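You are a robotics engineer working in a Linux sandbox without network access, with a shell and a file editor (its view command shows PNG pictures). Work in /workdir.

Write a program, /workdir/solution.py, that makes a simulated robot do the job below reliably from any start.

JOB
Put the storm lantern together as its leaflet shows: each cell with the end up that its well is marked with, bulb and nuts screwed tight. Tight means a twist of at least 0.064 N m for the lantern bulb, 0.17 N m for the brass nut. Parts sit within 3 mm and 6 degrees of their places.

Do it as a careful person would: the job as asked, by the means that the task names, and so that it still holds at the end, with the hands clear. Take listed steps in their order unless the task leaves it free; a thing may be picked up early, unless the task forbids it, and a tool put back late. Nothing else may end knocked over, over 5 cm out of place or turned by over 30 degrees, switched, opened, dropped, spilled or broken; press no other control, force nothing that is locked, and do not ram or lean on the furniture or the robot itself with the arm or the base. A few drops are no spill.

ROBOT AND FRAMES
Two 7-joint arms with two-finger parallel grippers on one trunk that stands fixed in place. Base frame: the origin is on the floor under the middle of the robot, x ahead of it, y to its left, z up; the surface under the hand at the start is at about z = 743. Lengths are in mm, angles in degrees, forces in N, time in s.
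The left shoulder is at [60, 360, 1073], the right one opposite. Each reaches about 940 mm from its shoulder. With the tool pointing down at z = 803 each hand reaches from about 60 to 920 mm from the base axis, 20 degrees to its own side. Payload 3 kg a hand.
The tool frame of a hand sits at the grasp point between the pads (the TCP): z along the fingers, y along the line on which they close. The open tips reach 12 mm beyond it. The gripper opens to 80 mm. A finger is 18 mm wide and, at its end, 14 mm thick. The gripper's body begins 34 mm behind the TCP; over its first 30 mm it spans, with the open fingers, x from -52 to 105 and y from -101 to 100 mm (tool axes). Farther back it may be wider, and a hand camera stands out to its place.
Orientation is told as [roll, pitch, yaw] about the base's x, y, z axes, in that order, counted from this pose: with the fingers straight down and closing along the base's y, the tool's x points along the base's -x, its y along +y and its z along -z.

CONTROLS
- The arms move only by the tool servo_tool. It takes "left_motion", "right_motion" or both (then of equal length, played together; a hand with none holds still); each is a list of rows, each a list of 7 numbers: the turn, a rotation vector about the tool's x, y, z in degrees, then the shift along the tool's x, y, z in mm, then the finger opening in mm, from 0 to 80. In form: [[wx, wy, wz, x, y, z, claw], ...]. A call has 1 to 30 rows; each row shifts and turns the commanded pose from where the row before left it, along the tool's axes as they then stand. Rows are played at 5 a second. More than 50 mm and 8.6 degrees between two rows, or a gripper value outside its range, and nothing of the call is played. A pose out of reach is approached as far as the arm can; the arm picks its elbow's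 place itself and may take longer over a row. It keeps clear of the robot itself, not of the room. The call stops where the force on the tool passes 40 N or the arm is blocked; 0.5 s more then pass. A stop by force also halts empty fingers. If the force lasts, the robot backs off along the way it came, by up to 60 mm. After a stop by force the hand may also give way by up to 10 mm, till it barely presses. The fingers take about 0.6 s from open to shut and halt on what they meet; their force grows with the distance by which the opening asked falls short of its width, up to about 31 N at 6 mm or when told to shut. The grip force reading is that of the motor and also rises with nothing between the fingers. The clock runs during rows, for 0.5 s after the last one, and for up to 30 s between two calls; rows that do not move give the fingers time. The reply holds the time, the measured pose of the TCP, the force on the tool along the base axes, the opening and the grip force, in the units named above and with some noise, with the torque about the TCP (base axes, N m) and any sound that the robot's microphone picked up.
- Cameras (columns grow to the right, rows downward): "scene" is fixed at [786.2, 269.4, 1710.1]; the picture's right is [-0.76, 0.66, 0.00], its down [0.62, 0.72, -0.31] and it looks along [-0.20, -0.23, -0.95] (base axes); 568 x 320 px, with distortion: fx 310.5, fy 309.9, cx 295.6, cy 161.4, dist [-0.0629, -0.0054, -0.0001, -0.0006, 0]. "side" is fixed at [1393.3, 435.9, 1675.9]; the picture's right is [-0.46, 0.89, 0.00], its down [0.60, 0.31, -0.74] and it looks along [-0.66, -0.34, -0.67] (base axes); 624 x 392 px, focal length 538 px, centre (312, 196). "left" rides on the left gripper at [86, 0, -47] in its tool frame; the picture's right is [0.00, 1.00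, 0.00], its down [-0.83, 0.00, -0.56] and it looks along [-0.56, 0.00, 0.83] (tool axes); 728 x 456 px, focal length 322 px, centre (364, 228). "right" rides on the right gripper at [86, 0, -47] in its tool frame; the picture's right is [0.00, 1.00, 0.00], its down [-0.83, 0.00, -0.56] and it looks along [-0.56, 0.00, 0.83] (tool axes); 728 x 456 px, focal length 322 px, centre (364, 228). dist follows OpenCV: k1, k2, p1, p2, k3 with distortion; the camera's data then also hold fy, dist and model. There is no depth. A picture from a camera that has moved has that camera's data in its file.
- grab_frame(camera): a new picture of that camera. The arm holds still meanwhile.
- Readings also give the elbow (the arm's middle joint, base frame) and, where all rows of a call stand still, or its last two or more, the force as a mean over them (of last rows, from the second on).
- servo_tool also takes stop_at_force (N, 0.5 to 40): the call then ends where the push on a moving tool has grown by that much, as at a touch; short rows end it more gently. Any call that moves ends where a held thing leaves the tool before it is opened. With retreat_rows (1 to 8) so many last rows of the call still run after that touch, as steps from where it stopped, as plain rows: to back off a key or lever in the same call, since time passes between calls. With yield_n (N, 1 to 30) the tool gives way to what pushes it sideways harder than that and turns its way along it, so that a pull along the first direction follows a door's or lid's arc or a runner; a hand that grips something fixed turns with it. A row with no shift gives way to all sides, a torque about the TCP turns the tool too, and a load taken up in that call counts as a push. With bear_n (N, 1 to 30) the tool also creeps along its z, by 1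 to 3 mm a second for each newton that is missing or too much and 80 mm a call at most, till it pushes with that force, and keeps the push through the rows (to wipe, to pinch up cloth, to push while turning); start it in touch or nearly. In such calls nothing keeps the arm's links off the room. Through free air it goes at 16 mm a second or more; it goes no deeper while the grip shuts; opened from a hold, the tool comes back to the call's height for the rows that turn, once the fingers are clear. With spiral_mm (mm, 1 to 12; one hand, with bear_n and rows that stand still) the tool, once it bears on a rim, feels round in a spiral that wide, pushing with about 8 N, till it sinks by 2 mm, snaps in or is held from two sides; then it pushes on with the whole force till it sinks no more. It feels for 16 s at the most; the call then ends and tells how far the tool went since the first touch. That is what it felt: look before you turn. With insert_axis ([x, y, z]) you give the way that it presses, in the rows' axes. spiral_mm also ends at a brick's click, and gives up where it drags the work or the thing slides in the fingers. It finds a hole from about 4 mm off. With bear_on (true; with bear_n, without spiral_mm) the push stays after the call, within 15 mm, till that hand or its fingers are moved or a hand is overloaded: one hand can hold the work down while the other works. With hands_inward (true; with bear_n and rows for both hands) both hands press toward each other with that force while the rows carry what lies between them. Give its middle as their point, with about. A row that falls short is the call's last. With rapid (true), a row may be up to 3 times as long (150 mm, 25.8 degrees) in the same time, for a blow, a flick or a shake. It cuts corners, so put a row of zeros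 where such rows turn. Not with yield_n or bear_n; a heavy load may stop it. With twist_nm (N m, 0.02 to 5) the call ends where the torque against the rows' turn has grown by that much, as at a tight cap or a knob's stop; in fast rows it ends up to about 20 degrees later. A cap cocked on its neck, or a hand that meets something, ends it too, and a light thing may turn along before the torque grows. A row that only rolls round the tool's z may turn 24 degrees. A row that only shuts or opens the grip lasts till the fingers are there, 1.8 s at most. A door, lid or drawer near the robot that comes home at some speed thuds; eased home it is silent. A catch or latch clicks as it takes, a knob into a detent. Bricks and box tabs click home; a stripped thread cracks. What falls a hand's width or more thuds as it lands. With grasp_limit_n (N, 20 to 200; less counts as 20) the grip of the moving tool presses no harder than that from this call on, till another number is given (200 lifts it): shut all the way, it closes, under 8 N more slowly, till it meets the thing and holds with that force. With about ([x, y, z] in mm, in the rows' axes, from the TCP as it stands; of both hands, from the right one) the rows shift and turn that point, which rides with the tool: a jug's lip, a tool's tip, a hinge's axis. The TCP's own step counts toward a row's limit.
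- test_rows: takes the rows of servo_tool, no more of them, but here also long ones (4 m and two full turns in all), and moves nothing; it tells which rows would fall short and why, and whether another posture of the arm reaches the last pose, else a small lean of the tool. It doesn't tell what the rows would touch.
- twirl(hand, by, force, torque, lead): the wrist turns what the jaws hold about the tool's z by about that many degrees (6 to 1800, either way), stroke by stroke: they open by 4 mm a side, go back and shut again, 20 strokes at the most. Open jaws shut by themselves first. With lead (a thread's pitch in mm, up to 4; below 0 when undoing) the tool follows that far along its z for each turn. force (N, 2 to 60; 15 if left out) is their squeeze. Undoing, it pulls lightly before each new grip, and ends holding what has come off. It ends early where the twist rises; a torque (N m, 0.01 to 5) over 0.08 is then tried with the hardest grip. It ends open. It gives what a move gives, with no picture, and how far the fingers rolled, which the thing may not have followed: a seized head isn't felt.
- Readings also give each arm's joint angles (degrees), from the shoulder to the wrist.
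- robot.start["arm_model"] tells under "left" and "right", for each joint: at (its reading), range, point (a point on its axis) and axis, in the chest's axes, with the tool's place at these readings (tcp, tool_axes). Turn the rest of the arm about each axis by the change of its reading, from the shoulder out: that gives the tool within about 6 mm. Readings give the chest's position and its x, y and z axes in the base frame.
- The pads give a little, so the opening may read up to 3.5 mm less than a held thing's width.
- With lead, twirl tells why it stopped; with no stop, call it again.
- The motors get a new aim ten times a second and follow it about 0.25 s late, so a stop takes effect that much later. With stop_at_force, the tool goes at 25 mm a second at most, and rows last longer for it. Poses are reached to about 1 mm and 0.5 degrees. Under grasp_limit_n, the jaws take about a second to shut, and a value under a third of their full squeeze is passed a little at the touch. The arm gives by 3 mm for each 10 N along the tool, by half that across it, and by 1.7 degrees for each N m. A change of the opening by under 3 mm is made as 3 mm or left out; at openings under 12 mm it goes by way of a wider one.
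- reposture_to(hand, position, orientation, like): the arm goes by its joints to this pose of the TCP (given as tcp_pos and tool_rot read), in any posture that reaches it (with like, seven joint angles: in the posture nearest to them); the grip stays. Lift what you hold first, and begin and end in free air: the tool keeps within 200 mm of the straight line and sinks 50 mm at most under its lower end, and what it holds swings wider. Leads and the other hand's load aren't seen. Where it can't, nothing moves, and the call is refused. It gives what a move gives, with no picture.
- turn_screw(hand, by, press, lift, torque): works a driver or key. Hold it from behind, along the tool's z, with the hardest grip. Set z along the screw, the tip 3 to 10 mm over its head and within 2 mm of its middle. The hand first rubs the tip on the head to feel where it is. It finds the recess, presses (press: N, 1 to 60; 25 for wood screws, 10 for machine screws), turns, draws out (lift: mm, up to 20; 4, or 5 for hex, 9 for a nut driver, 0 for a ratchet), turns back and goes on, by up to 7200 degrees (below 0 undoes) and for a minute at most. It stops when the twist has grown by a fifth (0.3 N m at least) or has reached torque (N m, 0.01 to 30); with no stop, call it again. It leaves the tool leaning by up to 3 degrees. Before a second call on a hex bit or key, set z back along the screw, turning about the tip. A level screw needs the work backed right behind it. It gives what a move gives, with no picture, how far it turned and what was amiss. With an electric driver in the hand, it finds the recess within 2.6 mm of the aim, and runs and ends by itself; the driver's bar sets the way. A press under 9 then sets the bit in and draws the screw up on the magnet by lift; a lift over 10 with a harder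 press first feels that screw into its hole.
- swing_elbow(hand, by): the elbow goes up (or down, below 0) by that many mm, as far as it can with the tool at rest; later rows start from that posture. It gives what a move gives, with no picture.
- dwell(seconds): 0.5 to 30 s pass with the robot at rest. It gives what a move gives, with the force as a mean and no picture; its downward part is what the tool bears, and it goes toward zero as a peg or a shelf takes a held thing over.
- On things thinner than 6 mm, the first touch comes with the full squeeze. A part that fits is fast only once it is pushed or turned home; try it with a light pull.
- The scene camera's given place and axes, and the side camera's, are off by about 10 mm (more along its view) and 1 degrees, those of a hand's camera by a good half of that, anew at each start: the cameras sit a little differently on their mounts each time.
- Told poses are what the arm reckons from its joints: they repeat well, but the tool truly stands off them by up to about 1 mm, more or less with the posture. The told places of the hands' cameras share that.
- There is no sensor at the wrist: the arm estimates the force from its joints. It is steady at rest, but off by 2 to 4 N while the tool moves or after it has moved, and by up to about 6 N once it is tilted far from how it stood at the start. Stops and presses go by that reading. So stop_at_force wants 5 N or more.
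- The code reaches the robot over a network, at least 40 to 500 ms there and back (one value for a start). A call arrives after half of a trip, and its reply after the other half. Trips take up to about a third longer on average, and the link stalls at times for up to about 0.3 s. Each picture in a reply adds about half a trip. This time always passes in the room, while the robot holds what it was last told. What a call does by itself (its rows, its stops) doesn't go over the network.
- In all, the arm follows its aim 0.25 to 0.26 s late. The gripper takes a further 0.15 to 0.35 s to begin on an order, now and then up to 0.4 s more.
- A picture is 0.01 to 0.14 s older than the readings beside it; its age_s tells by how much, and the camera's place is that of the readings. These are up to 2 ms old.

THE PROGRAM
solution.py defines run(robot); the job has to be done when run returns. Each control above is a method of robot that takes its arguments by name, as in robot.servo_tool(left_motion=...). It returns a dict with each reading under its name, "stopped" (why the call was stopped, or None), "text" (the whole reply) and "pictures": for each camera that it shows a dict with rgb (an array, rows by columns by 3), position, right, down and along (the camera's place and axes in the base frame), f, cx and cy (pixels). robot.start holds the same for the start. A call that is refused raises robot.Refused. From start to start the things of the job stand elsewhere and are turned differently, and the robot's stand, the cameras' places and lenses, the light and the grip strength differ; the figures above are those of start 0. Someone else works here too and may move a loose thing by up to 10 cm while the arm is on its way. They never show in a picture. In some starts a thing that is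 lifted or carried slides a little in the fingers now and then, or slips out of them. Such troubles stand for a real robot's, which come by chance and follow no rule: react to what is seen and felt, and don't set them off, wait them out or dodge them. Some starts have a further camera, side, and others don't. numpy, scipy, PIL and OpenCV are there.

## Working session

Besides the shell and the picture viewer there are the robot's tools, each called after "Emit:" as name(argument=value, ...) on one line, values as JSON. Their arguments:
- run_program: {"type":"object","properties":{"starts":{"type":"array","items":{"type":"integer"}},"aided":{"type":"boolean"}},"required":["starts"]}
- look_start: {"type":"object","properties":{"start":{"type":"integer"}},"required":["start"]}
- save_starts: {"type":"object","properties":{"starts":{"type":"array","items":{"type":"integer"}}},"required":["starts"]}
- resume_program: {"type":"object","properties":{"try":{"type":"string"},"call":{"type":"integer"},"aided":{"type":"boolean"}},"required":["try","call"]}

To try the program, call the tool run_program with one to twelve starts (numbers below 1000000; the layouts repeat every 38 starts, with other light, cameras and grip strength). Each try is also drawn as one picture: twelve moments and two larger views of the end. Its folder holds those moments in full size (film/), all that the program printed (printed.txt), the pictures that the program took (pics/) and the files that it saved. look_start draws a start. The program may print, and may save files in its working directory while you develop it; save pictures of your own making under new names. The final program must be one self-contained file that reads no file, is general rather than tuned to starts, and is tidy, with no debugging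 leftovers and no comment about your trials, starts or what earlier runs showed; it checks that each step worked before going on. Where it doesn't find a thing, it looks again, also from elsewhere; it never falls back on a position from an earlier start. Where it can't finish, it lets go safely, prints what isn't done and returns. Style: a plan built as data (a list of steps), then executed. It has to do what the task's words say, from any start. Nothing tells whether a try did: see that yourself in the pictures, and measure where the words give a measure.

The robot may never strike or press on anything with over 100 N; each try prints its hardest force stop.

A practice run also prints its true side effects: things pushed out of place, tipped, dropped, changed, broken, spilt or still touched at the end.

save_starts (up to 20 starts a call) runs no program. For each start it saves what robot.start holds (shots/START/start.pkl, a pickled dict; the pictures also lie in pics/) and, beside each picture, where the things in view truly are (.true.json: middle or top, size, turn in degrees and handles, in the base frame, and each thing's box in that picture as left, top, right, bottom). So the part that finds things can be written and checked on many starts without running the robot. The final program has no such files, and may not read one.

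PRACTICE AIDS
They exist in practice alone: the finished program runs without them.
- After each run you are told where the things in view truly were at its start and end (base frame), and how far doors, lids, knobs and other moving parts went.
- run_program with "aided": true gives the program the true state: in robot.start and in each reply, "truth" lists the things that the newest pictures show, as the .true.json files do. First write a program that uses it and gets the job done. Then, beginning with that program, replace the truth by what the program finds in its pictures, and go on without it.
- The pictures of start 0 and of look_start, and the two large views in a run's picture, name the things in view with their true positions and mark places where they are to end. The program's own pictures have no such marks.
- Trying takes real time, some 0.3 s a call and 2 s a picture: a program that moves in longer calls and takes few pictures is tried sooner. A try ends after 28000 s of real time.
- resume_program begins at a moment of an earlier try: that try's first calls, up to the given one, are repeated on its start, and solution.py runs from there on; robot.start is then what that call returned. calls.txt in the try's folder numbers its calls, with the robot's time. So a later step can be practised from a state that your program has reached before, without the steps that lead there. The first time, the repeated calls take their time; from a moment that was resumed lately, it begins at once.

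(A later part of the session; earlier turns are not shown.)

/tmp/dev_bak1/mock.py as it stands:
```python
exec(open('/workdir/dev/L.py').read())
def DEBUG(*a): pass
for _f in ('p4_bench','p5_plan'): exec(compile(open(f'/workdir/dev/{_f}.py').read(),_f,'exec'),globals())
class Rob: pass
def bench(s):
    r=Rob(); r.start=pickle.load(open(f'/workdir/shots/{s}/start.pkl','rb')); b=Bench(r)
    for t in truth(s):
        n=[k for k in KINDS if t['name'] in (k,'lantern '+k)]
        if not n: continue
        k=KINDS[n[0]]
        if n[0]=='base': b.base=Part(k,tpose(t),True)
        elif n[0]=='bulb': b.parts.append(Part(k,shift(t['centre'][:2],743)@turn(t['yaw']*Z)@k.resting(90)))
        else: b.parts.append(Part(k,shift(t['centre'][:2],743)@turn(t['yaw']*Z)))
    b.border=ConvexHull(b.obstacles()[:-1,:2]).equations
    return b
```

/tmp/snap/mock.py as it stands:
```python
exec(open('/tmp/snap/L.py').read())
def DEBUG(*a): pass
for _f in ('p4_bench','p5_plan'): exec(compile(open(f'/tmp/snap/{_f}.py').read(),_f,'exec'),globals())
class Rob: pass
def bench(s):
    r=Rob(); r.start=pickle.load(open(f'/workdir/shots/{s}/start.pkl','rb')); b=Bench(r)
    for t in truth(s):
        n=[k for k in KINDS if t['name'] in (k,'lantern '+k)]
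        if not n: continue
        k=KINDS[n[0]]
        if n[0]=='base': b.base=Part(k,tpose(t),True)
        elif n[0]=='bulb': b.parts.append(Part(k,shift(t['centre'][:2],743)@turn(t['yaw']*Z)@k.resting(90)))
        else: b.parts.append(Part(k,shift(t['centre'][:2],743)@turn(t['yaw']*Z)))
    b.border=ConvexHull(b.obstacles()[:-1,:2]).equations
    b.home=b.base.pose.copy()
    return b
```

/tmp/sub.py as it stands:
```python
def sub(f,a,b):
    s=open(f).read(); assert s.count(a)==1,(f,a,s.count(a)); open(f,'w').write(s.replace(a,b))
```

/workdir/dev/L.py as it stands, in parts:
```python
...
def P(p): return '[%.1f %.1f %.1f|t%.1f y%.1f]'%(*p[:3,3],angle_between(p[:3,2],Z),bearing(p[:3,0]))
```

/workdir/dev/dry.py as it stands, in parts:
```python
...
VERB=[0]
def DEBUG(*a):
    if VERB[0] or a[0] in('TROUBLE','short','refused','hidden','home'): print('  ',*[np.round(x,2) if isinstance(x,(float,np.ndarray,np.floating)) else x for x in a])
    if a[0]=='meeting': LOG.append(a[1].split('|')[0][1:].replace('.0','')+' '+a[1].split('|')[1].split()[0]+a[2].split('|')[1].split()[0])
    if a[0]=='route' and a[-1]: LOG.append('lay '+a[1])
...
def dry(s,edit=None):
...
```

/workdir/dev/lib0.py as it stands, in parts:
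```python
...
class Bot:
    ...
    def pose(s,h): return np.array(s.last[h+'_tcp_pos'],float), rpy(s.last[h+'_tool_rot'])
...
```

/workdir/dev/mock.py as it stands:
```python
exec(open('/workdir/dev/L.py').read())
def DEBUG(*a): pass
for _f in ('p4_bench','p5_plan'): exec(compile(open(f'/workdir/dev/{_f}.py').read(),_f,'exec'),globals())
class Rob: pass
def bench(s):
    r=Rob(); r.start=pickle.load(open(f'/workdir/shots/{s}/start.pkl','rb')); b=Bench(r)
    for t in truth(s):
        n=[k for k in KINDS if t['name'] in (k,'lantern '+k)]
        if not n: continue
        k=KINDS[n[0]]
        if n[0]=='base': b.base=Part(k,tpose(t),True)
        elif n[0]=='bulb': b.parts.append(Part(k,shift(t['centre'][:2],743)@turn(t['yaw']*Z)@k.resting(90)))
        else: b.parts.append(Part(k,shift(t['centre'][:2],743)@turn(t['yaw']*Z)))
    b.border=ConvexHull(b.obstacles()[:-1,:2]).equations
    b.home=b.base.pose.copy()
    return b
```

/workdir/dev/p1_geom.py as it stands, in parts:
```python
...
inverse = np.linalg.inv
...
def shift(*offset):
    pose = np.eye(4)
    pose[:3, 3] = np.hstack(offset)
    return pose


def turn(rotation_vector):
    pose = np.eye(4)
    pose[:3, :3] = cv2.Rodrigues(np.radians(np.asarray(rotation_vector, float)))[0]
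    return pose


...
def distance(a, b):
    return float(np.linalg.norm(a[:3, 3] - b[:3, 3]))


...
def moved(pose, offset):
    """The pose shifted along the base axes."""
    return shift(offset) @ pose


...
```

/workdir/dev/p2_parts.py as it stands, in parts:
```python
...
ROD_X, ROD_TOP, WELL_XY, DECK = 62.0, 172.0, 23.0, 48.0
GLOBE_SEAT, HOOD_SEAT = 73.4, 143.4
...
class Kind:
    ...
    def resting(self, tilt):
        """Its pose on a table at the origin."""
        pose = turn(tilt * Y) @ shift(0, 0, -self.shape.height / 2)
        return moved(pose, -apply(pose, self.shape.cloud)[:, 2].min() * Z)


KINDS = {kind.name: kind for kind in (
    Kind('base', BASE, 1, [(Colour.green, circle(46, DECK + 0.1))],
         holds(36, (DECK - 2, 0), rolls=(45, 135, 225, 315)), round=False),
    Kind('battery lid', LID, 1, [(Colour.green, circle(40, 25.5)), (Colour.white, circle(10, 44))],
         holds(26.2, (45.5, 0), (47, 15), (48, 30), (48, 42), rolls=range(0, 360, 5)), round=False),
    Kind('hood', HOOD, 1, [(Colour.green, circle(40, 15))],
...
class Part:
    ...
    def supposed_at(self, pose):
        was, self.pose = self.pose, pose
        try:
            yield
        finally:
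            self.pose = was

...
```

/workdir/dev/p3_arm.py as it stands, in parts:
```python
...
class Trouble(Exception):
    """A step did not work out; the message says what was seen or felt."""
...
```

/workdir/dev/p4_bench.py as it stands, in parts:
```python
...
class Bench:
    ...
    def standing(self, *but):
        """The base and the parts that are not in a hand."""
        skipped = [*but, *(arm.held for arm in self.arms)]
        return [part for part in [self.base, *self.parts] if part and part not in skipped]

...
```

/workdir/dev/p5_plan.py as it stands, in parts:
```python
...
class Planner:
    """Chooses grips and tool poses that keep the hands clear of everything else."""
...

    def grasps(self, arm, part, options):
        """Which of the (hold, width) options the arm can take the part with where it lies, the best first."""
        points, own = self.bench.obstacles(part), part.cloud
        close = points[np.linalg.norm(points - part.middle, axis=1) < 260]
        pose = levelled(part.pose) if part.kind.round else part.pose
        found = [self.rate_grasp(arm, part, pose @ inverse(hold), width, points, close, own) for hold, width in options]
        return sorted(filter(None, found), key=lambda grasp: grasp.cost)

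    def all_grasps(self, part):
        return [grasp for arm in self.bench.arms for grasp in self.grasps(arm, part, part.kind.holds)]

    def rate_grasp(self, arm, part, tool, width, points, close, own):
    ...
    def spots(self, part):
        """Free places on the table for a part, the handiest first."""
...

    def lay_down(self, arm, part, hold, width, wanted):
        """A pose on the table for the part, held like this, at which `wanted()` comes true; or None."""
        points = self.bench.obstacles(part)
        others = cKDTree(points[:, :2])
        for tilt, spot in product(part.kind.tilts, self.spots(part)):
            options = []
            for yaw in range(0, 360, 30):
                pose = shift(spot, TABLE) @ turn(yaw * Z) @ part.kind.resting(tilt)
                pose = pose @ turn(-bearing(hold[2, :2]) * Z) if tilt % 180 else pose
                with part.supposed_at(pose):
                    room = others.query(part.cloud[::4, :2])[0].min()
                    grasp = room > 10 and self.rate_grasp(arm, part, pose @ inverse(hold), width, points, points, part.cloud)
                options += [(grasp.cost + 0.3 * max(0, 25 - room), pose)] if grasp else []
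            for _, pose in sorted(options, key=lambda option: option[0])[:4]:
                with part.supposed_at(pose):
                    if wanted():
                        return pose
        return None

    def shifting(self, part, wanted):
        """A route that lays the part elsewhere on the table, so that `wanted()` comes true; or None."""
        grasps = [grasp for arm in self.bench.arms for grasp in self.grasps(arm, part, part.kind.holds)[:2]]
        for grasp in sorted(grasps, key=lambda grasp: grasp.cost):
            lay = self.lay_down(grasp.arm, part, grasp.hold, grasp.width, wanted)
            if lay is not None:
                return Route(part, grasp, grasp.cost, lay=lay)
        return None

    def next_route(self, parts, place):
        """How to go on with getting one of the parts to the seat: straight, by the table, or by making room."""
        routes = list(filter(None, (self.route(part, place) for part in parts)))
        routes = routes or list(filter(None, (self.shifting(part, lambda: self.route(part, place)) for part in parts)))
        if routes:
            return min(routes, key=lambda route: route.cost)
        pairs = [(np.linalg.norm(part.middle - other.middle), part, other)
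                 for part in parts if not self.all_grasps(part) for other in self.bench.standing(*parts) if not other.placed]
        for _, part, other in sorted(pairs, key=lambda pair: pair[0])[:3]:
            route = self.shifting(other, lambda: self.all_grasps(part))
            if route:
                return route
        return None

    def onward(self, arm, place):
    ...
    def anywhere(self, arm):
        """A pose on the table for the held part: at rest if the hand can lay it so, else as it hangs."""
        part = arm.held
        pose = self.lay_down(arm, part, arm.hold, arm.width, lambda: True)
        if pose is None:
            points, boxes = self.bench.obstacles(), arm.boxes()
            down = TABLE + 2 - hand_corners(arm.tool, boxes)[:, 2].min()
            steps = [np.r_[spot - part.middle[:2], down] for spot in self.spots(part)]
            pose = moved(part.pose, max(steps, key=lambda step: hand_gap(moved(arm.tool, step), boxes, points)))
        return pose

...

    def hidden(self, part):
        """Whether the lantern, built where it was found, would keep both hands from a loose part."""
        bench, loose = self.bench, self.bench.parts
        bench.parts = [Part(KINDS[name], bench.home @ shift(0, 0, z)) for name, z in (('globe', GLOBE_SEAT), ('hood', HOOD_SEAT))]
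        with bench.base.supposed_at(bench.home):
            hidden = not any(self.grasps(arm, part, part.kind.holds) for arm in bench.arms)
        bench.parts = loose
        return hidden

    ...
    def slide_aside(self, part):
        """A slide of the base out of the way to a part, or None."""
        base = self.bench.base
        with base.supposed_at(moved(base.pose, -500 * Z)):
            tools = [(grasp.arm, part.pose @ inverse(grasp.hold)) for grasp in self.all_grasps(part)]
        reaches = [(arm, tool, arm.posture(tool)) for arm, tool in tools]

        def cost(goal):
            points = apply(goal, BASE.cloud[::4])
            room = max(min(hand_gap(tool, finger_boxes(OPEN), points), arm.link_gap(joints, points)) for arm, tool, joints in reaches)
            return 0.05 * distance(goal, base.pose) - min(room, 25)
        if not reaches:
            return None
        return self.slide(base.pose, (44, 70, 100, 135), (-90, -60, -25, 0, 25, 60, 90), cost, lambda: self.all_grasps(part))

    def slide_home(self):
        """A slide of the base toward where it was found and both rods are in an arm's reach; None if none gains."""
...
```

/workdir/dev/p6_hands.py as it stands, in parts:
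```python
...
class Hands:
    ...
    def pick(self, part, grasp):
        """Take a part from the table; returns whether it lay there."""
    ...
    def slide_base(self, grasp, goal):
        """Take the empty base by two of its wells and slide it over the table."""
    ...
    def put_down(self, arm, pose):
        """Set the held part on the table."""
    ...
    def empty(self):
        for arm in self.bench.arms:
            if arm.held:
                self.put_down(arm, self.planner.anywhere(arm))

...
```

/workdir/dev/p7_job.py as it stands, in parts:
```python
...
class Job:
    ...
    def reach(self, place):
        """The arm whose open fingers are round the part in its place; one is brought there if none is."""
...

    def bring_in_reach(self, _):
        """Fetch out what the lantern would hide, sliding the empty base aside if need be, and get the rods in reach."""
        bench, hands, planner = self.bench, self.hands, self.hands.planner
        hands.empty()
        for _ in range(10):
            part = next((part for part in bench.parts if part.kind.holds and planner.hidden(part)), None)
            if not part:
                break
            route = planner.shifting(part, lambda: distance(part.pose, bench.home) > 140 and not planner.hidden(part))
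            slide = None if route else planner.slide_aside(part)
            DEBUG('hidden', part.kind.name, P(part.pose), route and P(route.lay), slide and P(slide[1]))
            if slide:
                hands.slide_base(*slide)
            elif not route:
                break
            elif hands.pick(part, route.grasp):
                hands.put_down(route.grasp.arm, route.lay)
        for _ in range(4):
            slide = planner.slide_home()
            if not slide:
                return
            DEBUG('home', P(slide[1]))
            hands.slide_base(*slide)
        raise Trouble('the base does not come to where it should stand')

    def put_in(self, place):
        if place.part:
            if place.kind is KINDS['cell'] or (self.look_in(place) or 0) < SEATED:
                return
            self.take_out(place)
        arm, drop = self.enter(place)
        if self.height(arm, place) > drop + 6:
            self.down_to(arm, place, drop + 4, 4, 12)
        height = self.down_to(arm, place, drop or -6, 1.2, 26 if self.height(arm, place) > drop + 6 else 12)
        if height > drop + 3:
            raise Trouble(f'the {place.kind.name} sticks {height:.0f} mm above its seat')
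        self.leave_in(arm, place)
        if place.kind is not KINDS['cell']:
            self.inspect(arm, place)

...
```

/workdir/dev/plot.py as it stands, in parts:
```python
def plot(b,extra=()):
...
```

```bash
cd /workdir/dev; cat > /tmp/d85p.py <<'E'
import sys,signal,cProfile,pstats; sys.argv=sys.argv[:1]
exec(open('/workdir/dev/dry.py').read())
VERB[0]=1
NK=KINDS['brass nut']
def e1(b):
    far=[p for p in b.parts if p.kind is NK and p.pose[0,3]>800][0]
    far.pose=shift(879,-176,743)@NK.resting(180); b.base.pose=shift(692.6,-169.2,743)@turn(60*Z)
    near=[p for p in b.parts if p.kind is NK and p is not far][0]; near.pose=shift(near.pose[:2,3],743)@NK.resting(180)
def h(*a):
    traceback.print_stack(); raise KeyboardInterrupt
signal.signal(signal.SIGALRM,h); signal.alarm(400)
try: dry(9,e1)
except KeyboardInterrupt: print(LOG)
E
timeout 500 python3 -u /tmp/d85p.py 2>&1 | cut -c1-220 | tail -90
```

```text
   went right [-7, -44, 0, 134, 0, 90, -7] [370.0 -400.0 1230.0|t180.0 y180.0] 0.0
   went left [11, 29, 0, 103, 69, 60, 57] [688.0 105.0 953.2|t125.0 y-90.0] 0.0
   pick look cell [688.0 19.0 743.0|t0.0 y-28.0] 0.0
   pick look cell [688.0 19.0 743.0|t0.0 y-28.0] 0.0
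   closed cell 32.4 0 0
   meeting [660.7 -16.4 843.3|t117.0 y65.0] [645.0 -50.0 863.0|t118.0 y155.0]
   went left [18, 38, 0, 83, 63, 82, -120] [660.7 -16.4 1014.6|t117.0 y65.0] 0.0
   went right [16, 5, 0, 131, 98, 43, -40] [607.7 -130.0 1011.1|t118.0 y155.0] 0.0
   pass [-0.  0.  1.] [0. 0. 0.] 1.0
   pass [-0.  0.  1.] [0. 0. 0.] 1.0
   closed cell 32.4 0 0
   went left [-7, -44, 0, 134, 0, 90, -7] [370.0 400.0 1230.0|t180.0 y180.0] 0.0
   went right [11, 37, 0, 77, 0, 66, -176] [775.0 -224.7 992.0|t180.0 y7.0] 0.0
   down 34 34.0 0
   down 25 25.0 0
   down 21 21.0 0
   STEP press that cell home 
   press 0.25 0
   STEP put in a cell with its minus end up 
   route cell left [765.0 192.0 743.0|t0.0 y23.0] 27.68 32.4 True False
   went right [-7, -44, 0, 134, 0, 90, -7] [370.0 -400.0 1230.0|t180.0 y180.0] 0.0
   went left [33, 52, 0, 64, -51, 89, -59] [742.7 108.9 953.2|t125.0 y75.0] 0.0
   pick look cell [765.0 192.0 743.0|t0.0 y23.0] 0.0
   pick look cell [765.0 192.0 743.0|t0.0 y23.0] 0.0
   closed cell 32.4 0 0
   meeting [660.7 23.6 843.3|t117.0 y65.0] [645.0 -10.0 863.0|t118.0 y155.0]
   went left [15, 36, 0, 86, 62, 84, -123] [660.7 23.6 1014.6|t117.0 y65.0] 0.0
   went right [21, 7, 0, 129, 101, 39, -39] [607.7 -90.0 1011.1|t118.0 y155.0] 0.0
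   pass [-0. -0.  1.] [0. 0. 0.] 1.0
   pass [-0. -0.  1.] [0. 0. 0.] 1.0
   closed cell 32.4 0 0
   went left [-7, -44, 0, 134, 0, 90, -7] [370.0 400.0 1230.0|t180.0 y180.0] 0.0
   went right [15, 30, 0, 89, 0, 62, -38] [729.0 -178.7 992.0|t180.0 y-127.0] 0.0
   down 34 34.0 0
   down 10 10.0 0
   down 6 6.0 0
   STEP press that cell home 
   press 0.25 0
   STEP put on the battery lid 
   route battery lid left [841.0 43.0 743.0|t0.0 y-90.0] 7.49 26.2 False True
   went right [-7, -44, 0, 134, 0, 90, -7] [370.0 -400.0 1230.0|t180.0 y180.0] 0.0
   went left [22, 39, 0, 91, -3, 21, 5] [791.7 61.0 951.9|t150.0 y160.0] 0.0
   pick look battery lid [841.0 43.0 743.0|t0.0 y-90.0] 0.0
   pick look battery lid [841.0 43.0 743.0|t0.0 y-90.0] 0.0
   closed battery lid 26.2 0 0
   went left [23, 22, 0, 96, 34, 65, -103] [640.0 30.0 1035.8|t150.0 y70.0] 0.0
   route battery lid right [640.0 30.0 743.0|t0.0 y180.0] 5.66 26.2 False False
   went left [-7, -44, 0, 134, 0, 90, -7] [370.0 400.0 1230.0|t180.0 y180.0] 0.0
   went right [34, 33, 0, 89, 0, 58, 84] [640.0 30.0 949.0|t180.0 y130.0] 0.0
   pick look battery lid [640.0 30.0 743.0|t0.0 y180.0] 0.0
   pick look battery lid [640.0 30.0 743.0|t0.0 y180.0] 0.0
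   closed battery lid 26.2 0 0
   went right [16, 54, 0, 45, 0, 80, 66] [816.3 -147.7 1000.5|t180.0 y130.0] 0.0
   down 117.0 117.0 0
   down 4 4.0 0
   down -6 -6.0 0
   STEP put on the reflector cone 
   route reflector cone right [697.0 -71.0 743.0|t0.0 y41.0] 6.88 44 False False
   went right [24, 33, 0, 89, 0, 58, 84] [697.0 -71.0 949.0|t180.0 y120.0] 0.0
   pick look reflector cone [697.0 -71.0 743.0|t0.0 y41.0] 0.0
   pick look reflector cone [697.0 -71.0 743.0|t0.0 y41.0] 0.0
   closed reflector cone 44 0 0
   went right [13, 35, 0, 86, 0, 59, -21] [752.0 -201.7 950.5|t180.0 y-146.0] 0.0
   down 11 11.0 0
   down 8 8.0 0
   down 4 4.0 0
   STEP set the bulb in its socket 
Trouble as I set the bulb in its socket: no hand can get at the bulb.
   TROUBLE fetch:157 < enter:72 < start_thread:228 < attempt:9
  File "/tmp/d85p.py", line 12, in <module>
    try: dry(9,e1)
  File "<string>", line 75, in dry
  File "p8_run", line 24, in run
  File "p8_run", line 9, in attempt
    def h(*a):
  File "p7_job", line 228, in start_thread
  File "p7_job", line 72, in enter
  File "p6_hands", line 155, in fetch
  File "p5_plan", line 247, in next_route
  File "p5_plan", line 233, in shifting
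  File "p5_plan", line 225, in lay_down
  File "p5_plan", line 247, in <lambda>
  File "p5_plan", line 53, in all_grasps
  File "p5_plan", line 49, in grasps
  File "p5_plan", line 67, in rate_grasp
  File "p5_plan", line 67, in <genexpr>
  File "p3_arm", line 40, in hand_gap
  File "/tmp/d85p.py", line 10, in h
    traceback.print_stack(); raise KeyboardInterrupt
['cal5', 'cal5', '660.7 -16.4 843.3 t117.0t118.0', '660.7 23.6 843.3 t117.0t118.0', 'lay battery lid']
```

```bash
cd /workdir/dev; sed -i 's/alarm(400)/alarm(110)/' /tmp/d85p.py; timeout 500 python3 -u /tmp/d85p.py 2>&1 | cut -c1-220 | grep -v "went\|pick look" | head -40; cat mock.py; cat /tmp/s85.py | head -30
```

```text
   STEP bring everything within reach 
   hidden brass nut [879.0 -176.0 759.1|t180.0 y180.0] None [760.1 -286.1 743.0|t0.0 y150.0]
   hidden brass nut [879.0 -176.0 759.1|t180.0 y180.0] [740.0 -10.0 759.1|t180.0 y-30.0] None
   closed brass nut 24.2 0 0
   home [752.0 -201.7 743.0|t0.0 y0.0]
   STEP put in a cell with its plus end up 
   route cell right [632.0 -127.0 743.0|t0.0 y6.0] 11.68 32.4 False False
   closed cell 32.4 0 0
   down 34 34.0 0
   down 13 13.0 0
   down 9 9.0 0
   STEP press that cell home 
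   press 0.25 0
   STEP put in a cell with its plus end up 
   route cell right [617.0 33.0 743.0|t0.0 y-12.0] 11.45 32.4 False False
   closed cell 32.4 0 0
   down 34 34.0 0
   down 13 13.0 0
   down 9 9.0 0
   STEP press that cell home 
   press 0.25 0
   STEP put in a cell with its minus end up 
   route cell left [688.0 19.0 743.0|t0.0 y-28.0] 29.88 32.4 True False
   closed cell 32.4 0 0
   meeting [660.7 -16.4 843.3|t117.0 y65.0] [645.0 -50.0 863.0|t118.0 y155.0]
   pass [-0.  0.  1.] [0. 0. 0.] 1.0
   pass [-0.  0.  1.] [0. 0. 0.] 1.0
   closed cell 32.4 0 0
   down 34 34.0 0
   down 25 25.0 0
   down 21 21.0 0
   STEP press that cell home 
   press 0.25 0
   STEP put in a cell with its minus end up 
   route cell left [765.0 192.0 743.0|t0.0 y23.0] 27.68 32.4 True False
   closed cell 32.4 0 0
   meeting [660.7 23.6 843.3|t117.0 y65.0] [645.0 -10.0 863.0|t118.0 y155.0]
   pass [-0. -0.  1.] [0. 0. 0.] 1.0
   pass [-0. -0.  1.] [0. 0. 0.] 1.0
   closed cell 32.4 0 0
exec(open('/workdir/dev/L.py').read())
def DEBUG(*a): pass
for _f in ('p4_bench','p5_plan'): exec(compile(open(f'/workdir/dev/{_f}.py').read(),_f,'exec'),globals())
class Rob: pass
def bench(s):
    r=Rob(); r.start=pickle.load(open(f'/workdir/shots/{s}/start.pkl','rb')); b=Bench(r)
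    for t in truth(s):
        n=[k for k in KINDS if t['name'] in (k,'lantern '+k)]
        if not n: continue
        k=KINDS[n[0]]
        if n[0]=='base': b.base=Part(k,tpose(t),True)
        elif n[0]=='bulb': b.parts.append(Part(k,shift(t['centre'][:2],743)@turn(t['yaw']*Z)@k.resting(90)))
        else: b.parts.append(Part(k,shift(t['centre'][:2],743)@turn(t['yaw']*Z)))
    b.border=ConvexHull(b.obstacles()[:-1,:2]).equations
    b.home=b.base.pose.copy()
    return b
exec(open('/workdir/dev/mock.py').read())
for _f in ('p6_hands','p7_job','p8_run'): exec(compile(open(f'/workdir/dev/{_f}.py').read(),_f,'exec'),globals())
import json
def ray(n,u,v,z):
    c=json.load(open(f'/workdir/runs/046_start85/pics/{n}_right.json')); d=np.array(c['along'])+(u-c['cx'])/c['f']*np.array(c['right'])+(v-c['cy'])/c['f']*np.array(c['down'])
    p=np.array(c['position']); return p+d*(z-p[2])/d[2]
k=728/546
if __name__=='__main__':
    print('nut1',ray(807,(1365-1092)*k,(731-684)*k,752),ray(793,(1309-1092)*k,183*k,752))
    print('nut2',ray(807,(1216-1092)*k,(805-684)*k,752)); print('stand',ray(807,(1454-1092)*k,(735-684)*k,759))
    print('rod tops',ray(807,(1218-1092)*k,(937-684)*k,915),ray(807,(1366-1092)*k,(935-684)*k,915),'foot',ray(793,(1376-1092)*k,168*k,763))
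```

```bash
cd /workdir/dev; timeout 570 python3 -u dry.py 9 34 0 2>&1 | cut -c1-330
```

```text
start 9    hidden brass nut [879.0 -193.0 743.0|t0.0 y111.0] None [692.5 -169.5 743.0|t0.0 y60.0]
   hidden brass nut [879.0 -193.0 743.0|t0.0 y111.0] [715.5 87.4 747.9|t40.0 y73.5] None
   home [761.3 -213.8 743.0|t0.0 y0.0]
The lantern is put together.
    t 1434 calls 729 cpu 74 ['cal5', 'cal5', '600 30.8 882.8 t123.3t104.0', '600 30.8 882.8 t123.3t104.0', 'lay battery lid', 'lay bulb', '645 9.8 813.2 t135.0t135.0', 'lay hood', 'lay brass nut']
start 34    hidden brass nut [913.0 -213.0 743.0|t0.0 y118.0] None [767.0 -79.4 743.0|t0.0 y96.0]
   hidden brass nut [913.0 -213.0 743.0|t0.0 y118.0] [680.0 -250.0 743.0|t0.0 y150.0] None
   home [765.6 -161.0 743.0|t0.0 y-8.0]
   home [761.4 -150.9 743.0|t0.0 y-8.0]
The lantern is put together.
    t 1357 calls 703 cpu 68 ['cal5', 'cal5', '600 30.8 882.8 t123.3t104.0', '600 30.8 882.8 t123.3t104.0', 'lay battery lid', 'lay bulb', '655.4 92.4 819.9 t152.0t118.0']
start 0 The lantern is put together.
    t 1185 calls 628 cpu 37 ['cal5', 'cal5', '672.8 66.9 882.8 t123.3t104.0', '672 68.7 912.4 t118.0t104.0', '679.6 132.4 819.9 t139.9t118.0']
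```

```bash
cd /workdir/dev; cat > /tmp/b9.py <<'E'
exec(open('/workdir/dev/mock.py').read())
for _f in ('p6_hands','p7_job','p8_run'): exec(compile(open(f'/workdir/dev/{_f}.py').read(),_f,'exec'),globals())
b=bench(9); pl=Planner(b)
print('base',P(b.base.pose))
for p in b.parts:
    t=time.time(); g=pl.all_grasps(p) if p.kind.holds else []
    print(p.kind.name,P(p.pose),len(g),[ (x.arm.side,round(x.cost,1)) for x in sorted(g,key=lambda x:x.cost)[:3]],'hidden',p.kind.holds and pl.hidden(p),'%.1fs'%(time.time()-t))
E
python3 /tmp/b9.py; cat plot.py; cat /workdir/runs/046_start85/printed.txt | head -30
```

```text
base [742.0 -219.0 743.0|t0.0 y0.0]
cell [617.0 33.0 743.0|t0.0 y-12.0] 249 [('left', np.float64(2.6)), ('left', np.float64(2.6)), ('left', np.float64(2.6))] hidden False 5.2s
cell [632.0 -127.0 743.0|t0.0 y6.0] 162 [('right', np.float64(2.5)), ('right', np.float64(2.5)), ('right', np.float64(2.5))] hidden False 5.4s
cell [765.0 192.0 743.0|t0.0 y23.0] 117 [('left', np.float64(2.9)), ('left', np.float64(3.2)), ('left', np.float64(3.3))] hidden False 2.7s
cell [688.0 19.0 743.0|t0.0 y-28.0] 181 [('left', np.float64(2.9)), ('left', np.float64(2.9)), ('left', np.float64(2.9))] hidden False 4.4s
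battery lid [841.0 43.0 743.0|t0.0 y-90.0] 130 [('left', np.float64(7.5)), ('left', np.float64(7.5)), ('left', np.float64(7.5))] hidden False 3.2s
reflector cone [697.0 -71.0 743.0|t0.0 y41.0] 27 [('right', np.float64(2.8)), ('right', np.float64(4.3)), ('left', np.float64(5.7))] hidden False 4.8s
globe [701.0 -353.0 743.0|t0.0 y36.0] 114 [('right', np.float64(2.6)), ('right', np.float64(2.6)), ('right', np.float64(2.6))] hidden False 3.7s
hood [866.0 -375.0 743.0|t0.0 y83.0] 4 [('right', np.float64(5.6)), ('right', np.float64(6.8)), ('right', np.float64(10.2))] hidden False 0.2s
bulb [798.0 -121.7 758.1|t90.0 y94.0] 3 [('right', np.float64(11.2)), ('right', np.float64(19.7)), ('right', np.float64(29.3))] hidden False 1.1s
brass nut [633.0 -242.0 743.0|t0.0 y166.0] 24 [('right', np.float64(19.1)), ('right', np.float64(23.3)), ('left', np.float64(25.5))] hidden False 4.8s
brass nut [879.0 -193.0 743.0|t0.0 y111.0] 0 [] hidden True 2.2s
def plot(b,extra=()):
    im=np.full((640,560,3),255,np.uint8); f=lambda p:np.c_[(300-p[:,1])*.8,(1020-p[:,0])*.8].astype(int)
    for a in b.arms:
        for r,c in((803,(0,180,0)),): cv2.circle(im,tuple(f(a.shoulder[None])[0]),int(r*.8),c,1)
    for p in b.standing():
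        for q,z in zip(f(p.cloud),p.cloud[:,2]): cv2.circle(im,tuple(q),1,(0,0,255) if z>880 else (120,120,120) if p.placed else (200,100,0),-1)
        cv2.putText(im,p.kind.name.split()[-1],tuple(f(p.middle[None])[0]+(-10,5)),0,.45,(0,0,0),1)
    g=np.mgrid[150:1020:4,-400:300:4].reshape(2,-1).T; o=(g@b.border[:,:2].T+b.border[:,2]).max(1)
    for q in f(g[np.abs(o)<1.5]): cv2.circle(im,tuple(q),1,(0,200,200),-1)
    for P_ in extra:
        for q in f(P_): cv2.circle(im,tuple(q),1,(255,0,255),-1)
    return im
Trouble as I bring everything within reach: the right arm stopped in row 4 (right hand): the held thing left the tool; the commanded pose is now the measured one.
Trouble as I put in a cell with its plus end up: the right arm stopped (right hand): the held thing left the tool; the commanded pose is now the measured one.
Trouble as I set the first nut on its rod: the right arm stopped in row 7 (right hand): the held thing left the tool; the commanded pose is now the measured one.
Trouble as I set the first nut on its rod: no hand can get at the brass nut.
Trouble as I set the first nut on its rod: no hand can get at the brass nut.
Trouble as I set the first nut on its rod: no hand can get at the brass nut.
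Trouble as I set the first nut on its rod: no hand can get at the brass nut.
Not done: set the first nut on its rod; run the first nut down; set the second nut on its rod; run the second nut down; screw the second nut tight; screw the first nut tight; go over the second nut again.
```

Emit:
look_start(start=9)

```text
t: 0.0
left_tcp_pos: [530.8, 177.6, 1063.9]
left_tool_rot: [0.0, 0.0, 0.0]
left_contact_force: [0.0, 0.0, 0.0]
left_wrist_torque: [0.0, 0.0, 0.0]
left_grip_width: 80.0
left_finger_force: 0.2
left_joint angles: [15.7, -6.8, 5.3, 127.6, 0.8, 59.2, 20.6]
left_elbow: [100.0, 341.1, 1397.0]
right_tcp_pos: [574.9, -321.6, 1105.4]
right_tool_rot: [0.0, 0.0, 0.0]
right_contact_force: [0.0, 0.0, 0.0]
right_wrist_torque: [0.0, 0.0, 0.0]
right_grip_width: 80.0
right_finger_force: 0.1
right_joint angles: [2.0, -6.8, 2.1, 121.3, 0.3, 65.5, 4.1]
right_elbow: [104.9, -354.9, 1397.0]
chest position: [-0.0, -0.2, 1072.9]
chest axes: [[1.0, 0.0, 0.0], [0.0, 1.0, 0.0], [0.0, 0.0, 1.0]]
pictures: runs/048_start9/pics/000_scene.png, runs/048_start9/pics/000_right.png, runs/048_start9/pics/000_left.png, runs/048_start9/pics/000_side.png
```

```bash
cd /workdir/dev; cat /tmp/sub.py; cp p5_plan.py /tmp/p5_bak.py; cp p7_job.py /tmp/p7_bak.py; cat p3_arm.py | sed -n 1,140p
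```

```text
def sub(f,a,b):
    s=open(f).read(); assert s.count(a)==1,(f,a,s.count(a)); open(f,'w').write(s.replace(a,b))

# ---------------------------------------------------------------- arms

OPEN = 80.0
FINGER_REACH = 12.0
FLIP = np.diag([-1.0, 1.0, -1.0])       # the tool's axes where its told angles are zero
DRAWN_IN = (-35, 0, 118, 0, 97)         # second to sixth joint, with the hand high and near the shoulder
HAND_BOXES = [((-21, -102, -112), (21, 102, -34)),    # body
              ((-52, -16, -83), (-21, 16, -46)),      # box on its back
              ((21, -5, -100), (80, 5, -72)),         # camera stalk
              ((75, -13, -83), (111, 13, -47)),       # camera
              ((-26, -60, -112), (26, 60, -72)),      # shoulder of the body
              ((-32, -32, -112), (32, 32, -88))]      # flange


def told_angles(tool):
    """Roll, pitch and yaw of a tool pose."""
    axes = tool[:3, :3] @ FLIP
    yaw = bearing(axes[:, 0])
    rest = turn(-yaw * Z)[:3, :3] @ axes
    return [bearing((rest[1, 1], -rest[1, 2])), bearing((rest[0, 0], -rest[2, 0])), yaw]


def finger_boxes(opening):
    boxes = []
    for side in (1, -1):
        for half_x, inner, outer, back, front in ((9, 0, 14.5, -8, FINGER_REACH), (10.5, 8, 26, -34, -8)):
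            ys = sorted([side * (opening / 2 + inner), side * (opening / 2 + outer)])
            boxes.append(((-half_x, ys[0], back), (half_x, ys[1], front)))
    return boxes


def hand_gap(tool, boxes, points):
    """Least distance, up to 40 mm, from the hand's boxes and its wrist to any of the points."""
    local = apply(inverse(tool), points)
    low, high = np.array(HAND_BOXES + boxes, float).transpose(1, 0, 2)
    local = local[(local[:, 2] < high[:, 2].max() + 40) & (np.abs(local) < (150, 150, 300)).all(axis=1)]
    if not len(local):
        return 40.0
    outside = np.maximum(np.maximum(low[:, None] - local, local - high[:, None]), 0)
    gap = np.sqrt(np.einsum('bij,bij->bi', outside, outside).min())
    wrist = np.hypot(np.maximum(np.hypot(local[:, 0], local[:, 1]) - 45, 0), np.maximum(local[:, 2] + 110, 0))
    return float(min(gap, wrist.min(), 40.0))


def box_corners(box, margin=0.0):
    ends = np.add(box, [[-margin], [margin]])
    return np.array([(x, y, z) for x in ends[:, 0] for y in ends[:, 1] for z in ends[:, 2]])


def hand_corners(tool, boxes):
    return apply(tool, np.concatenate([box_corners(box) for box in HAND_BOXES + boxes]))


def wrist_underside(tool):
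    ball = unit([-Z] + [heading(angle) - 0.6 * Z for angle in range(0, 360, 45)])
    return np.concatenate(apply(tool, [(0, 0, -170), (0, 0, -245)])[:, None] + 62 * ball)


@lru_cache
def hand_shape(opening):
    return Shape(*[Body([(0.5, low[2]), (0.5, high[2])], at=np.add(low, high)[:2] / 2,
                        core=np.subtract(high, low)[:2] / 2) for low, high in HAND_BOXES + finger_boxes(opening)])


def segment_gap(a, b, points):
    along = np.clip((points - a) @ (b - a) / ((b - a) @ (b - a)), 0, 1)
    return float(np.linalg.norm(points - a - along[:, None] * (b - a), axis=1).min())


class Trouble(Exception):
    """A step did not work out; the message says what was seen or felt."""


class Arm:
    """One arm: its kinematics, its moves and its camera."""

    def __init__(self, robot, side):
        self.robot, self.side = robot, side
        model = robot.start['arm_model'][side]
        chest = np.eye(4)
        chest[:3, :3] = np.array(robot.start['chest axes']).T
        chest[:3, 3] = robot.start['chest position']
        self.rest_joints = np.array(model['at'], float)
        self.limits = np.array(model['range'], float)
        self.points = apply(chest, model['point'])
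        self.axes = unit(np.array(model['axis']) @ chest[:3, :3].T)
        self.rest_tool = shift(apply(chest, model['tcp']))
        self.rest_tool[:3, :3] = Rotation.from_matrix(chest[:3, :3] @ np.array(model['tool_axes']).T).as_matrix()
        self.roll_sign = np.sign(self.axes[6] @ self.rest_tool[:3, 2])
        self.shoulder = self.points[0]
        self.mount_error = np.zeros(6)
        self.opening = OPEN
        self.held = None        # the part in the fingers
        self.hold = None        # its pose in the tool frame
        self.held_width = 0.0
        self.setbacks = 0       # how often there was trouble since it was gripped
        self.idle_twists = []   # readings of the twist with empty fingers; their mean is its true zero
        self.take(robot.start)
        self.aim = self.tool

    # -- readings

    def take(self, reply):
        self.reply = reply
        self.tool = shift(reply[self.side + '_tcp_pos'])
        angles = Rotation.from_euler('xyz', reply[self.side + '_tool_rot'], degrees=True)
        self.tool[:3, :3] = angles.as_matrix() @ FLIP
        self.joints = np.array(reply[self.side + '_joint angles'], float)
        self.width = reply[self.side + '_grip_width']
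        self.twist = float(reply[self.side + '_wrist_torque'] @ self.tool[:3, 2])
        if self.held:
            self.held.pose = self.tool @ self.hold

    def boxes(self):
        """The fingers, and what they hold, as boxes in the tool frame."""
        if not self.held:
            return finger_boxes(self.opening)
        cloud = apply(self.hold, self.held.kind.shape.cloud)
        return finger_boxes(self.width) + [(cloud.min(axis=0), cloud.max(axis=0))]

    def look(self):
        picture = self.robot.grab_frame(camera=self.side)['pictures'][self.side]
        return View(self, picture)

    # -- kinematics

    def forward(self, joints):
        chain, points, axes = np.eye(4), [], []
        for point, axis, angle in zip(self.points, self.axes, joints - self.rest_joints):
            points.append(chain[:3, :3] @ point + chain[:3, 3])
            axes.append(chain[:3, :3] @ axis)
            joint = turn(axis * angle)
            joint[:3, 3] = point - joint[:3, :3] @ point
            chain = chain @ joint
        return chain @ self.rest_tool, np.array(points), np.array(axes)

    def posture(self, tool):
        """Joint angles that reach the pose with the elbow up and room to spare, or None."""
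        if np.linalg.norm(tool[:3, 3] - 207 * tool[:3, 2] - self.shoulder) > 805:
```

```bash
cd /workdir/dev; cat > /tmp/ed1.py <<'E'
exec(open('/tmp/sub.py').read())
f='p5_plan.py'
sub(f,'''    def grasps(self, arm, part, options):
        """Which of the (hold, width) options the arm can take the part with where it lies, the best first."""
''','''    def able_grasps(self, arm, part, options):
        """Which of the (hold, width) options the arm can take the part with where it lies."""
''')
sub(f,'''        found = [self.rate_grasp(arm, part, pose @ inverse(hold), width, points, close, own) for hold, width in options]
        return sorted(filter(None, found), key=lambda grasp: grasp.cost)

    def all_grasps(self, part):
        return [grasp for arm in self.bench.arms for grasp in self.grasps(arm, part, part.kind.holds)]
''','''        return filter(None, (self.rate_grasp(arm, part, pose @ inverse(hold), width, points, close, own) for hold, width in options))

    def grasps(self, arm, part, options):
        return sorted(self.able_grasps(arm, part, options), key=lambda grasp: grasp.cost)

    def all_grasps(self, part):
        return [grasp for arm in self.bench.arms for grasp in self.able_grasps(arm, part, part.kind.holds)]

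    def in_reach(self, part):
        return any(any(self.able_grasps(arm, part, part.kind.holds)) for arm in self.bench.arms)
''')
sub(f,'''    def lay_down(self, arm, part, hold, width, wanted):
        """A pose on the table for the part, held like this, at which `wanted()` comes true; or None."""
''','''    def lay_down(self, arm, part, hold, width, tilts, wanted):
        """A pose on the table for the part, held like this, at which `wanted()` comes true; or None."""
''')
sub(f,"for tilt, spot in product(part.kind.tilts, self.spots(part)):","for tilt, spot in product(tilts, self.spots(part)):")
sub(f,'''        for grasp in sorted(grasps, key=lambda grasp: grasp.cost):
            lay = self.lay_down(grasp.arm, part, grasp.hold, grasp.width, wanted)
''','''        for tilt, grasp in product(part.kind.tilts, sorted(grasps, key=lambda grasp: grasp.cost)):
            lay = self.lay_down(grasp.arm, part, grasp.hold, grasp.width, [tilt], wanted)
''')
sub(f,'''        if routes:
            return min(routes, key=lambda route: route.cost)
        pairs = [(np.linalg.norm(part.middle - other.middle), part, other)
                 for part in parts if not self.all_grasps(part) for other in self.bench.standing(*parts) if not other.placed]
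        for _, part, other in sorted(pairs, key=lambda pair: pair[0])[:3]:
            route = self.shifting(other, lambda: self.all_grasps(part))
            if route:
                return route
        return None
''','''        routes = routes or list(filter(None, (self.clearing(part) for part in parts if not self.in_reach(part))))
        return min(routes, key=lambda route: route.cost, default=None)
''')
sub(f,"pose = self.lay_down(arm, part, arm.hold, arm.width, lambda: True)","pose = self.lay_down(arm, part, arm.hold, arm.width, part.kind.tilts, lambda: True)")
sub(f,'''    def hidden(self, part):
        """Whether the lantern, built where it was found, would keep both hands from a loose part."""
        bench, loose = self.bench, self.bench.parts
        bench.parts = [Part(KINDS[name], bench.home @ shift(0, 0, z)) for name, z in (('globe', GLOBE_SEAT), ('hood', HOOD_SEAT))]
        with bench.base.supposed_at(bench.home):
            hidden = not any(self.grasps(arm, part, part.kind.holds) for arm in bench.arms)
''','''    def clearing(self, part):
        """A route that takes away the loose neighbour which keeps the hands from a part; or None."""
        others = [other for other in self.bench.standing(part) if not other.placed]
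        for other in sorted(others, key=lambda other: distance(other.pose, part.pose))[:4]:
            with other.supposed_at(moved(other.pose, -500 * Z)):
                in_the_way = self.in_reach(part)
            route = in_the_way and self.shifting(other, lambda: self.in_reach(part))
            if route:
                return route
        return None

    def hidden(self, part, site):
        """Whether the lantern, built at a site, would keep both hands from a loose part."""
        bench, loose = self.bench, self.bench.parts
        bench.parts = [Part(KINDS[name], site @ shift(0, 0, z)) for name, z in (('globe', GLOBE_SEAT), ('hood', HOOD_SEAT))]
        with bench.base.supposed_at(site):
            hidden = not self.in_reach(part)
''')
sub(f,"cost, lambda: self.all_grasps(part))","cost, lambda: self.in_reach(part))")
f='p7_job.py'
s=open(f).read(); a=s.index('    def bring_in_reach'); b=s.index('    def put_in(')
s=s[:a]+'''    def fetch_out(self, part, site):
        """Lay a part clear of the lantern's site, or first slide the base out of its way; returns whether either can be done."""
        hands, planner = self.hands, self.hands.planner
        route = planner.shifting(part, lambda: distance(part.pose, site) > 140 and not planner.hidden(part, site))
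        slide = None if route else planner.slide_aside(part)
        DEBUG('hidden', part.kind.name, P(part.pose), route and P(route.lay), slide and P(slide[1]))
        if slide:
            hands.slide_base(*slide)
        elif route and hands.pick(part, route.grasp):
            hands.put_down(route.grasp.arm, route.lay)
        return bool(route or slide)

    def bring_in_reach(self, _):
        """Fetch out what the lantern would hide, and get the empty base to where its rods are in reach."""
        bench, planner = self.bench, self.hands.planner
        self.hands.empty()
        for chances in range(12, -4, -1):
            slide = planner.slide_home()
            site = slide[1] if slide else bench.base.pose if distance(bench.base.pose, bench.home) < 47 else bench.home
            hidden = (part for part in bench.parts if chances > 0 and part.kind.holds and planner.hidden(part, site))
            if any(self.fetch_out(part, site) for part in hidden):
                continue
            if not slide:
                return
            DEBUG('home', P(slide[1]))
            self.hands.slide_base(*slide)
        raise Trouble('the base does not come to where it should stand')

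'''+s[b:]
open(f,'w').write(s)
E
python3 /tmp/ed1.py; sed -i 's/alarm(110)/alarm(280)/' /tmp/d85p.py; (timeout 500 python3 -u /tmp/d85p.py 2>&1 | cut -c1-220 | grep "hidden\|home \[\|Troub\|together\|cpu" | head -40) & timeout 570 python3 -u dry.py 9 34 0 2>&1 | cut -c1-330; wait
```

```text
   hidden brass nut [879.0 -176.0 759.1|t180.0 y180.0] None [760.1 -286.1 743.0|t0.0 y150.0]
   hidden brass nut [879.0 -176.0 759.1|t180.0 y180.0] [740.0 -10.0 759.1|t180.0 y-30.0] None
   home [752.0 -201.7 743.0|t0.0 y0.0]
Trouble as I set the bulb in its socket: no hand can get at the bulb.
Trouble as I set the bulb in its socket: no hand can get at the bulb.
Trouble as I set the bulb in its socket: no hand can get at the bulb.
Trouble as I set the bulb in its socket: no hand can get at the bulb.
Trouble as I set the bulb in its socket: no hand can get at the bulb.
    t 602 calls 269 cpu 63 ['cal5', 'cal5', '660.7 -16.4 843.3 t117.0t118.0', '660.7 23.6 843.3 t117.0t118.0', 'lay battery lid']
start 9    hidden brass nut [879.0 -193.0 743.0|t0.0 y111.0] None [692.5 -169.5 743.0|t0.0 y60.0]
   hidden brass nut [879.0 -193.0 743.0|t0.0 y111.0] [715.5 87.4 747.9|t40.0 y73.5] None
   home [761.3 -213.8 743.0|t0.0 y0.0]
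The lantern is put together.
    t 1434 calls 729 cpu 47 ['cal5', 'cal5', '600 30.8 882.8 t123.3t104.0', '600 30.8 882.8 t123.3t104.0', 'lay battery lid', 'lay bulb', '645 9.8 813.2 t135.0t135.0', 'lay hood', 'lay brass nut']
start 34    hidden brass nut [913.0 -213.0 743.0|t0.0 y118.0] None [767.0 -79.4 743.0|t0.0 y96.0]
   hidden brass nut [913.0 -213.0 743.0|t0.0 y118.0] [640.0 -290.0 743.0|t0.0 y180.0] None
   home [765.6 -161.0 743.0|t0.0 y-8.0]
   home [761.4 -150.9 743.0|t0.0 y-8.0]
The lantern is put together.
    t 1358 calls 703 cpu 46 ['cal5', 'cal5', '600 30.8 882.8 t123.3t104.0', '600 30.8 882.8 t123.3t104.0', 'lay battery lid', 'lay bulb', '655.4 92.4 819.9 t152.0t118.0']
start 0 The lantern is put together.
    t 1185 calls 628 cpu 29 ['cal5', 'cal5', '672.8 66.9 882.8 t123.3t104.0', '672 68.7 912.4 t118.0t104.0', '679.6 132.4 819.9 t139.9t118.0']
```

```bash
cd /workdir/dev; cat > /tmp/d85q.py <<'E'
import sys; sys.argv=sys.argv[:1]
exec(open('/workdir/dev/dry.py').read()); exec(open('/workdir/dev/plot.py').read())
NK=KINDS['brass nut']
def e1(b):
    far=[p for p in b.parts if p.kind is NK and p.pose[0,3]>800][0]
    far.pose=shift(879,-176,743)@NK.resting(180); b.base.pose=shift(692.6,-169.2,743)@turn(60*Z)
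    near=[p for p in b.parts if p.kind is NK and p is not far][0]; near.pose=shift(near.pose[:2,3],743)@NK.resting(180)
b=dry(9,e1); pl=Planner(b)
cv2.imwrite('/tmp/pl.png',plot(b))
bulb=[p for p in b.parts if p.kind.name=='bulb'][0]
print(pl.in_reach(bulb),pl.hidden(bulb,b.base.pose))
for o in b.standing(bulb):
    with o.supposed_at(moved(o.pose,-500*Z)): print(o.kind.name,o.placed,P(o.pose),[(g.arm.side,g.width,round(g.cost)) for g in pl.all_grasps(bulb)])
E
python3 /tmp/d85q.py 2>&1 | tail -16
```

```text
Trouble as I set the bulb in its socket: no hand can get at the bulb.
   TROUBLE fetch:157 < enter:72 < start_thread:231 < attempt:9
Not done: set the bulb in its socket; screw the bulb tight; put on the globe; put on the hood; set the first nut on its rod; run the first nut down; set the second nut on its rod; run the second nut down; screw the second nut tight; screw the first nut tight; go over the second nut again.
    t 602 calls 269 cpu 55 ['cal5', 'cal5', '660.7 -16.4 843.3 t117.0t118.0', '660.7 23.6 843.3 t117.0t118.0', 'lay battery lid']
False False
base True [752.0 -201.7 243.0|t0.0 y-0.0] []
cell True [729.0 -224.7 250.2|t0.0 y-0.0] []
cell True [775.0 -178.7 250.2|t0.0 y-0.0] []
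cell True [729.0 -178.7 311.0|t180.0 y-0.0] []
cell True [775.0 -224.7 311.0|t180.0 y-0.0] []
battery lid True [752.0 -201.7 291.0|t0.0 y-0.0] [('right', 30.2, 20)]
reflector cone True [752.0 -201.7 316.8|t0.0 y-0.0] []
globe False [701.0 -353.0 243.0|t0.0 y36.0] []
hood False [866.0 -375.0 243.0|t0.0 y83.0] []
brass nut False [633.0 -242.0 259.1|t180.0 y180.0] []
brass nut False [740.0 -10.0 259.1|t180.0 y-30.0] []
```

```bash
cd /workdir/dev; cat > /tmp/ed2.py <<'E'
exec(open('/tmp/sub.py').read())
f='p5_plan.py'
sub(f,'''        bench.parts = [Part(KINDS[name], site @ shift(0, 0, z)) for name, z in (('globe', GLOBE_SEAT), ('hood', HOOD_SEAT))]
''','''        seats = {'battery lid': DECK, 'globe': GLOBE_SEAT, 'hood': HOOD_SEAT}
        bench.parts = [Part(KINDS[name], site @ shift(0, 0, z)) for name, z in seats.items()]
''')
E
python3 /tmp/ed2.py; cat > /tmp/hid.py <<'E'
exec(open('/workdir/dev/mock.py').read())
for s in range(38):
    b=bench(s); pl=Planner(b); sl=pl.slide_home(); site=sl[1] if sl else b.home
    print(s,sl and P(site),[(p.kind.name,P(p.pose)) for p in b.parts if p.kind.holds and pl.hidden(p,site)],flush=True)
E
(timeout 500 python3 -u /tmp/d85p.py 2>&1 | cut -c1-220 | grep "hidden\|home \[\|Troub\|together\|cpu" | head -40) & timeout 560 python3 /tmp/hid.py | grep -v "None \[\]"; wait
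```

```text
9 None [('brass nut', '[879.0 -193.0 743.0|t0.0 y111.0]')]
29 None [('cell', '[882.0 -22.0 743.0|t0.0 y-170.0]')]
34 [761.4 -150.9 743.0|t0.0 y-8.0] [('brass nut', '[913.0 -213.0 743.0|t0.0 y118.0]')]
   hidden brass nut [879.0 -176.0 759.1|t180.0 y180.0] None [760.1 -286.1 743.0|t0.0 y150.0]
   hidden bulb [798.0 -121.7 758.1|t90.0 y94.0] [740.0 18.8 758.1|t90.0 y-0.0] None
   hidden brass nut [879.0 -176.0 759.1|t180.0 y180.0] [760.0 130.0 759.1|t180.0 y-120.0] None
   home [752.0 -201.7 743.0|t0.0 y0.0]
The lantern is put together.
    t 1475 calls 745 cpu 50 ['cal5', 'cal5', '660.7 -16.4 843.3 t117.0t118.0', '660.7 23.6 843.3 t117.0t118.0', 'lay battery lid', '645 9.8 813.2 t135.0t135.0', 'lay hood', '651.9 4.7 855.6 t115.0t118.0', '600.1 -32.1 88
```

```bash
cd /workdir/dev; (python3 -u dry.py 29 9 34 $(seq 1 2 37 | grep -vx "29\|9") > /tmp/dA.txt 2>&1 & python3 -u dry.py $(seq 0 2 36 | grep -vx 34) > /tmp/dB.txt 2>&1; wait); cat /tmp/dA.txt /tmp/dB.txt | cut -c1-260
```

```text
Still running in the background as job /tmp/bash_jobs.1000/cabcaae8f878 (pid 3468).
```

```bash
cat /tmp/dA.txt /tmp/dB.txt | cut -c1-200 | sed "s/'cal5', 'cal5', //" | grep -v "^    t .*" ; grep -h "UNREACH" /tmp/dA.txt /tmp/dB.txt | cut -c1-400
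```

```text
start 29    hidden cell [882.0 -22.0 743.0|t0.0 y-170.0] [580.0 90.0 743.0|t0.0 y-90.0] None
The lantern is put together.
start 9    hidden brass nut [879.0 -193.0 743.0|t0.0 y111.0] None [692.5 -169.5 743.0|t0.0 y60.0]
   hidden brass nut [879.0 -193.0 743.0|t0.0 y111.0] [715.5 87.4 747.9|t40.0 y73.5] None
   home [761.3 -213.8 743.0|t0.0 y0.0]
The lantern is put together.
start 34    hidden brass nut [913.0 -213.0 743.0|t0.0 y118.0] None [767.0 -79.4 743.0|t0.0 y96.0]
   hidden brass nut [913.0 -213.0 743.0|t0.0 y118.0] [640.0 -290.0 743.0|t0.0 y180.0] None
   home [765.6 -161.0 743.0|t0.0 y-8.0]
   home [761.4 -150.9 743.0|t0.0 y-8.0]
The lantern is put together.
start 1 The lantern is put together.
start 3 The lantern is put together.
start 5 The lantern is put together.
start 7 The lantern is put together.
start 11 The lantern is put together.
start 13 The lantern is put together.
start 15 The lantern is put together.
start 17 The lantern is put together.
start 19 The lantern is put together.
start 21 The lantern is put together.
start 23 The lantern is put together.
start 25 The lantern is put together.
start 27 The lantern is put together.
start 31 The lantern is put together.
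start 33 The lantern is put together.
start 35 The lantern is put together.
start 37 The lantern is put together.
start 0 The lantern is put together.
start 2 The lantern is put together.
start 4 The lantern is put together.
start 6 The lantern is put together.
start 8 The lantern is put together.
start 10 The lantern is put together.
start 12 The lantern is put together.
start 14 The lantern is put together.
start 16 The lantern is put together.
start 18 The lantern is put together.
start 20 The lantern is put together.
start 22 The lantern is put together.
start 24 The lantern is put together.
start 26 The lantern is put together.
start 28 The lantern is put together.
start 30 The lantern is put together.
start 32 The lantern is put together.
start 36 The lantern is put together.
```

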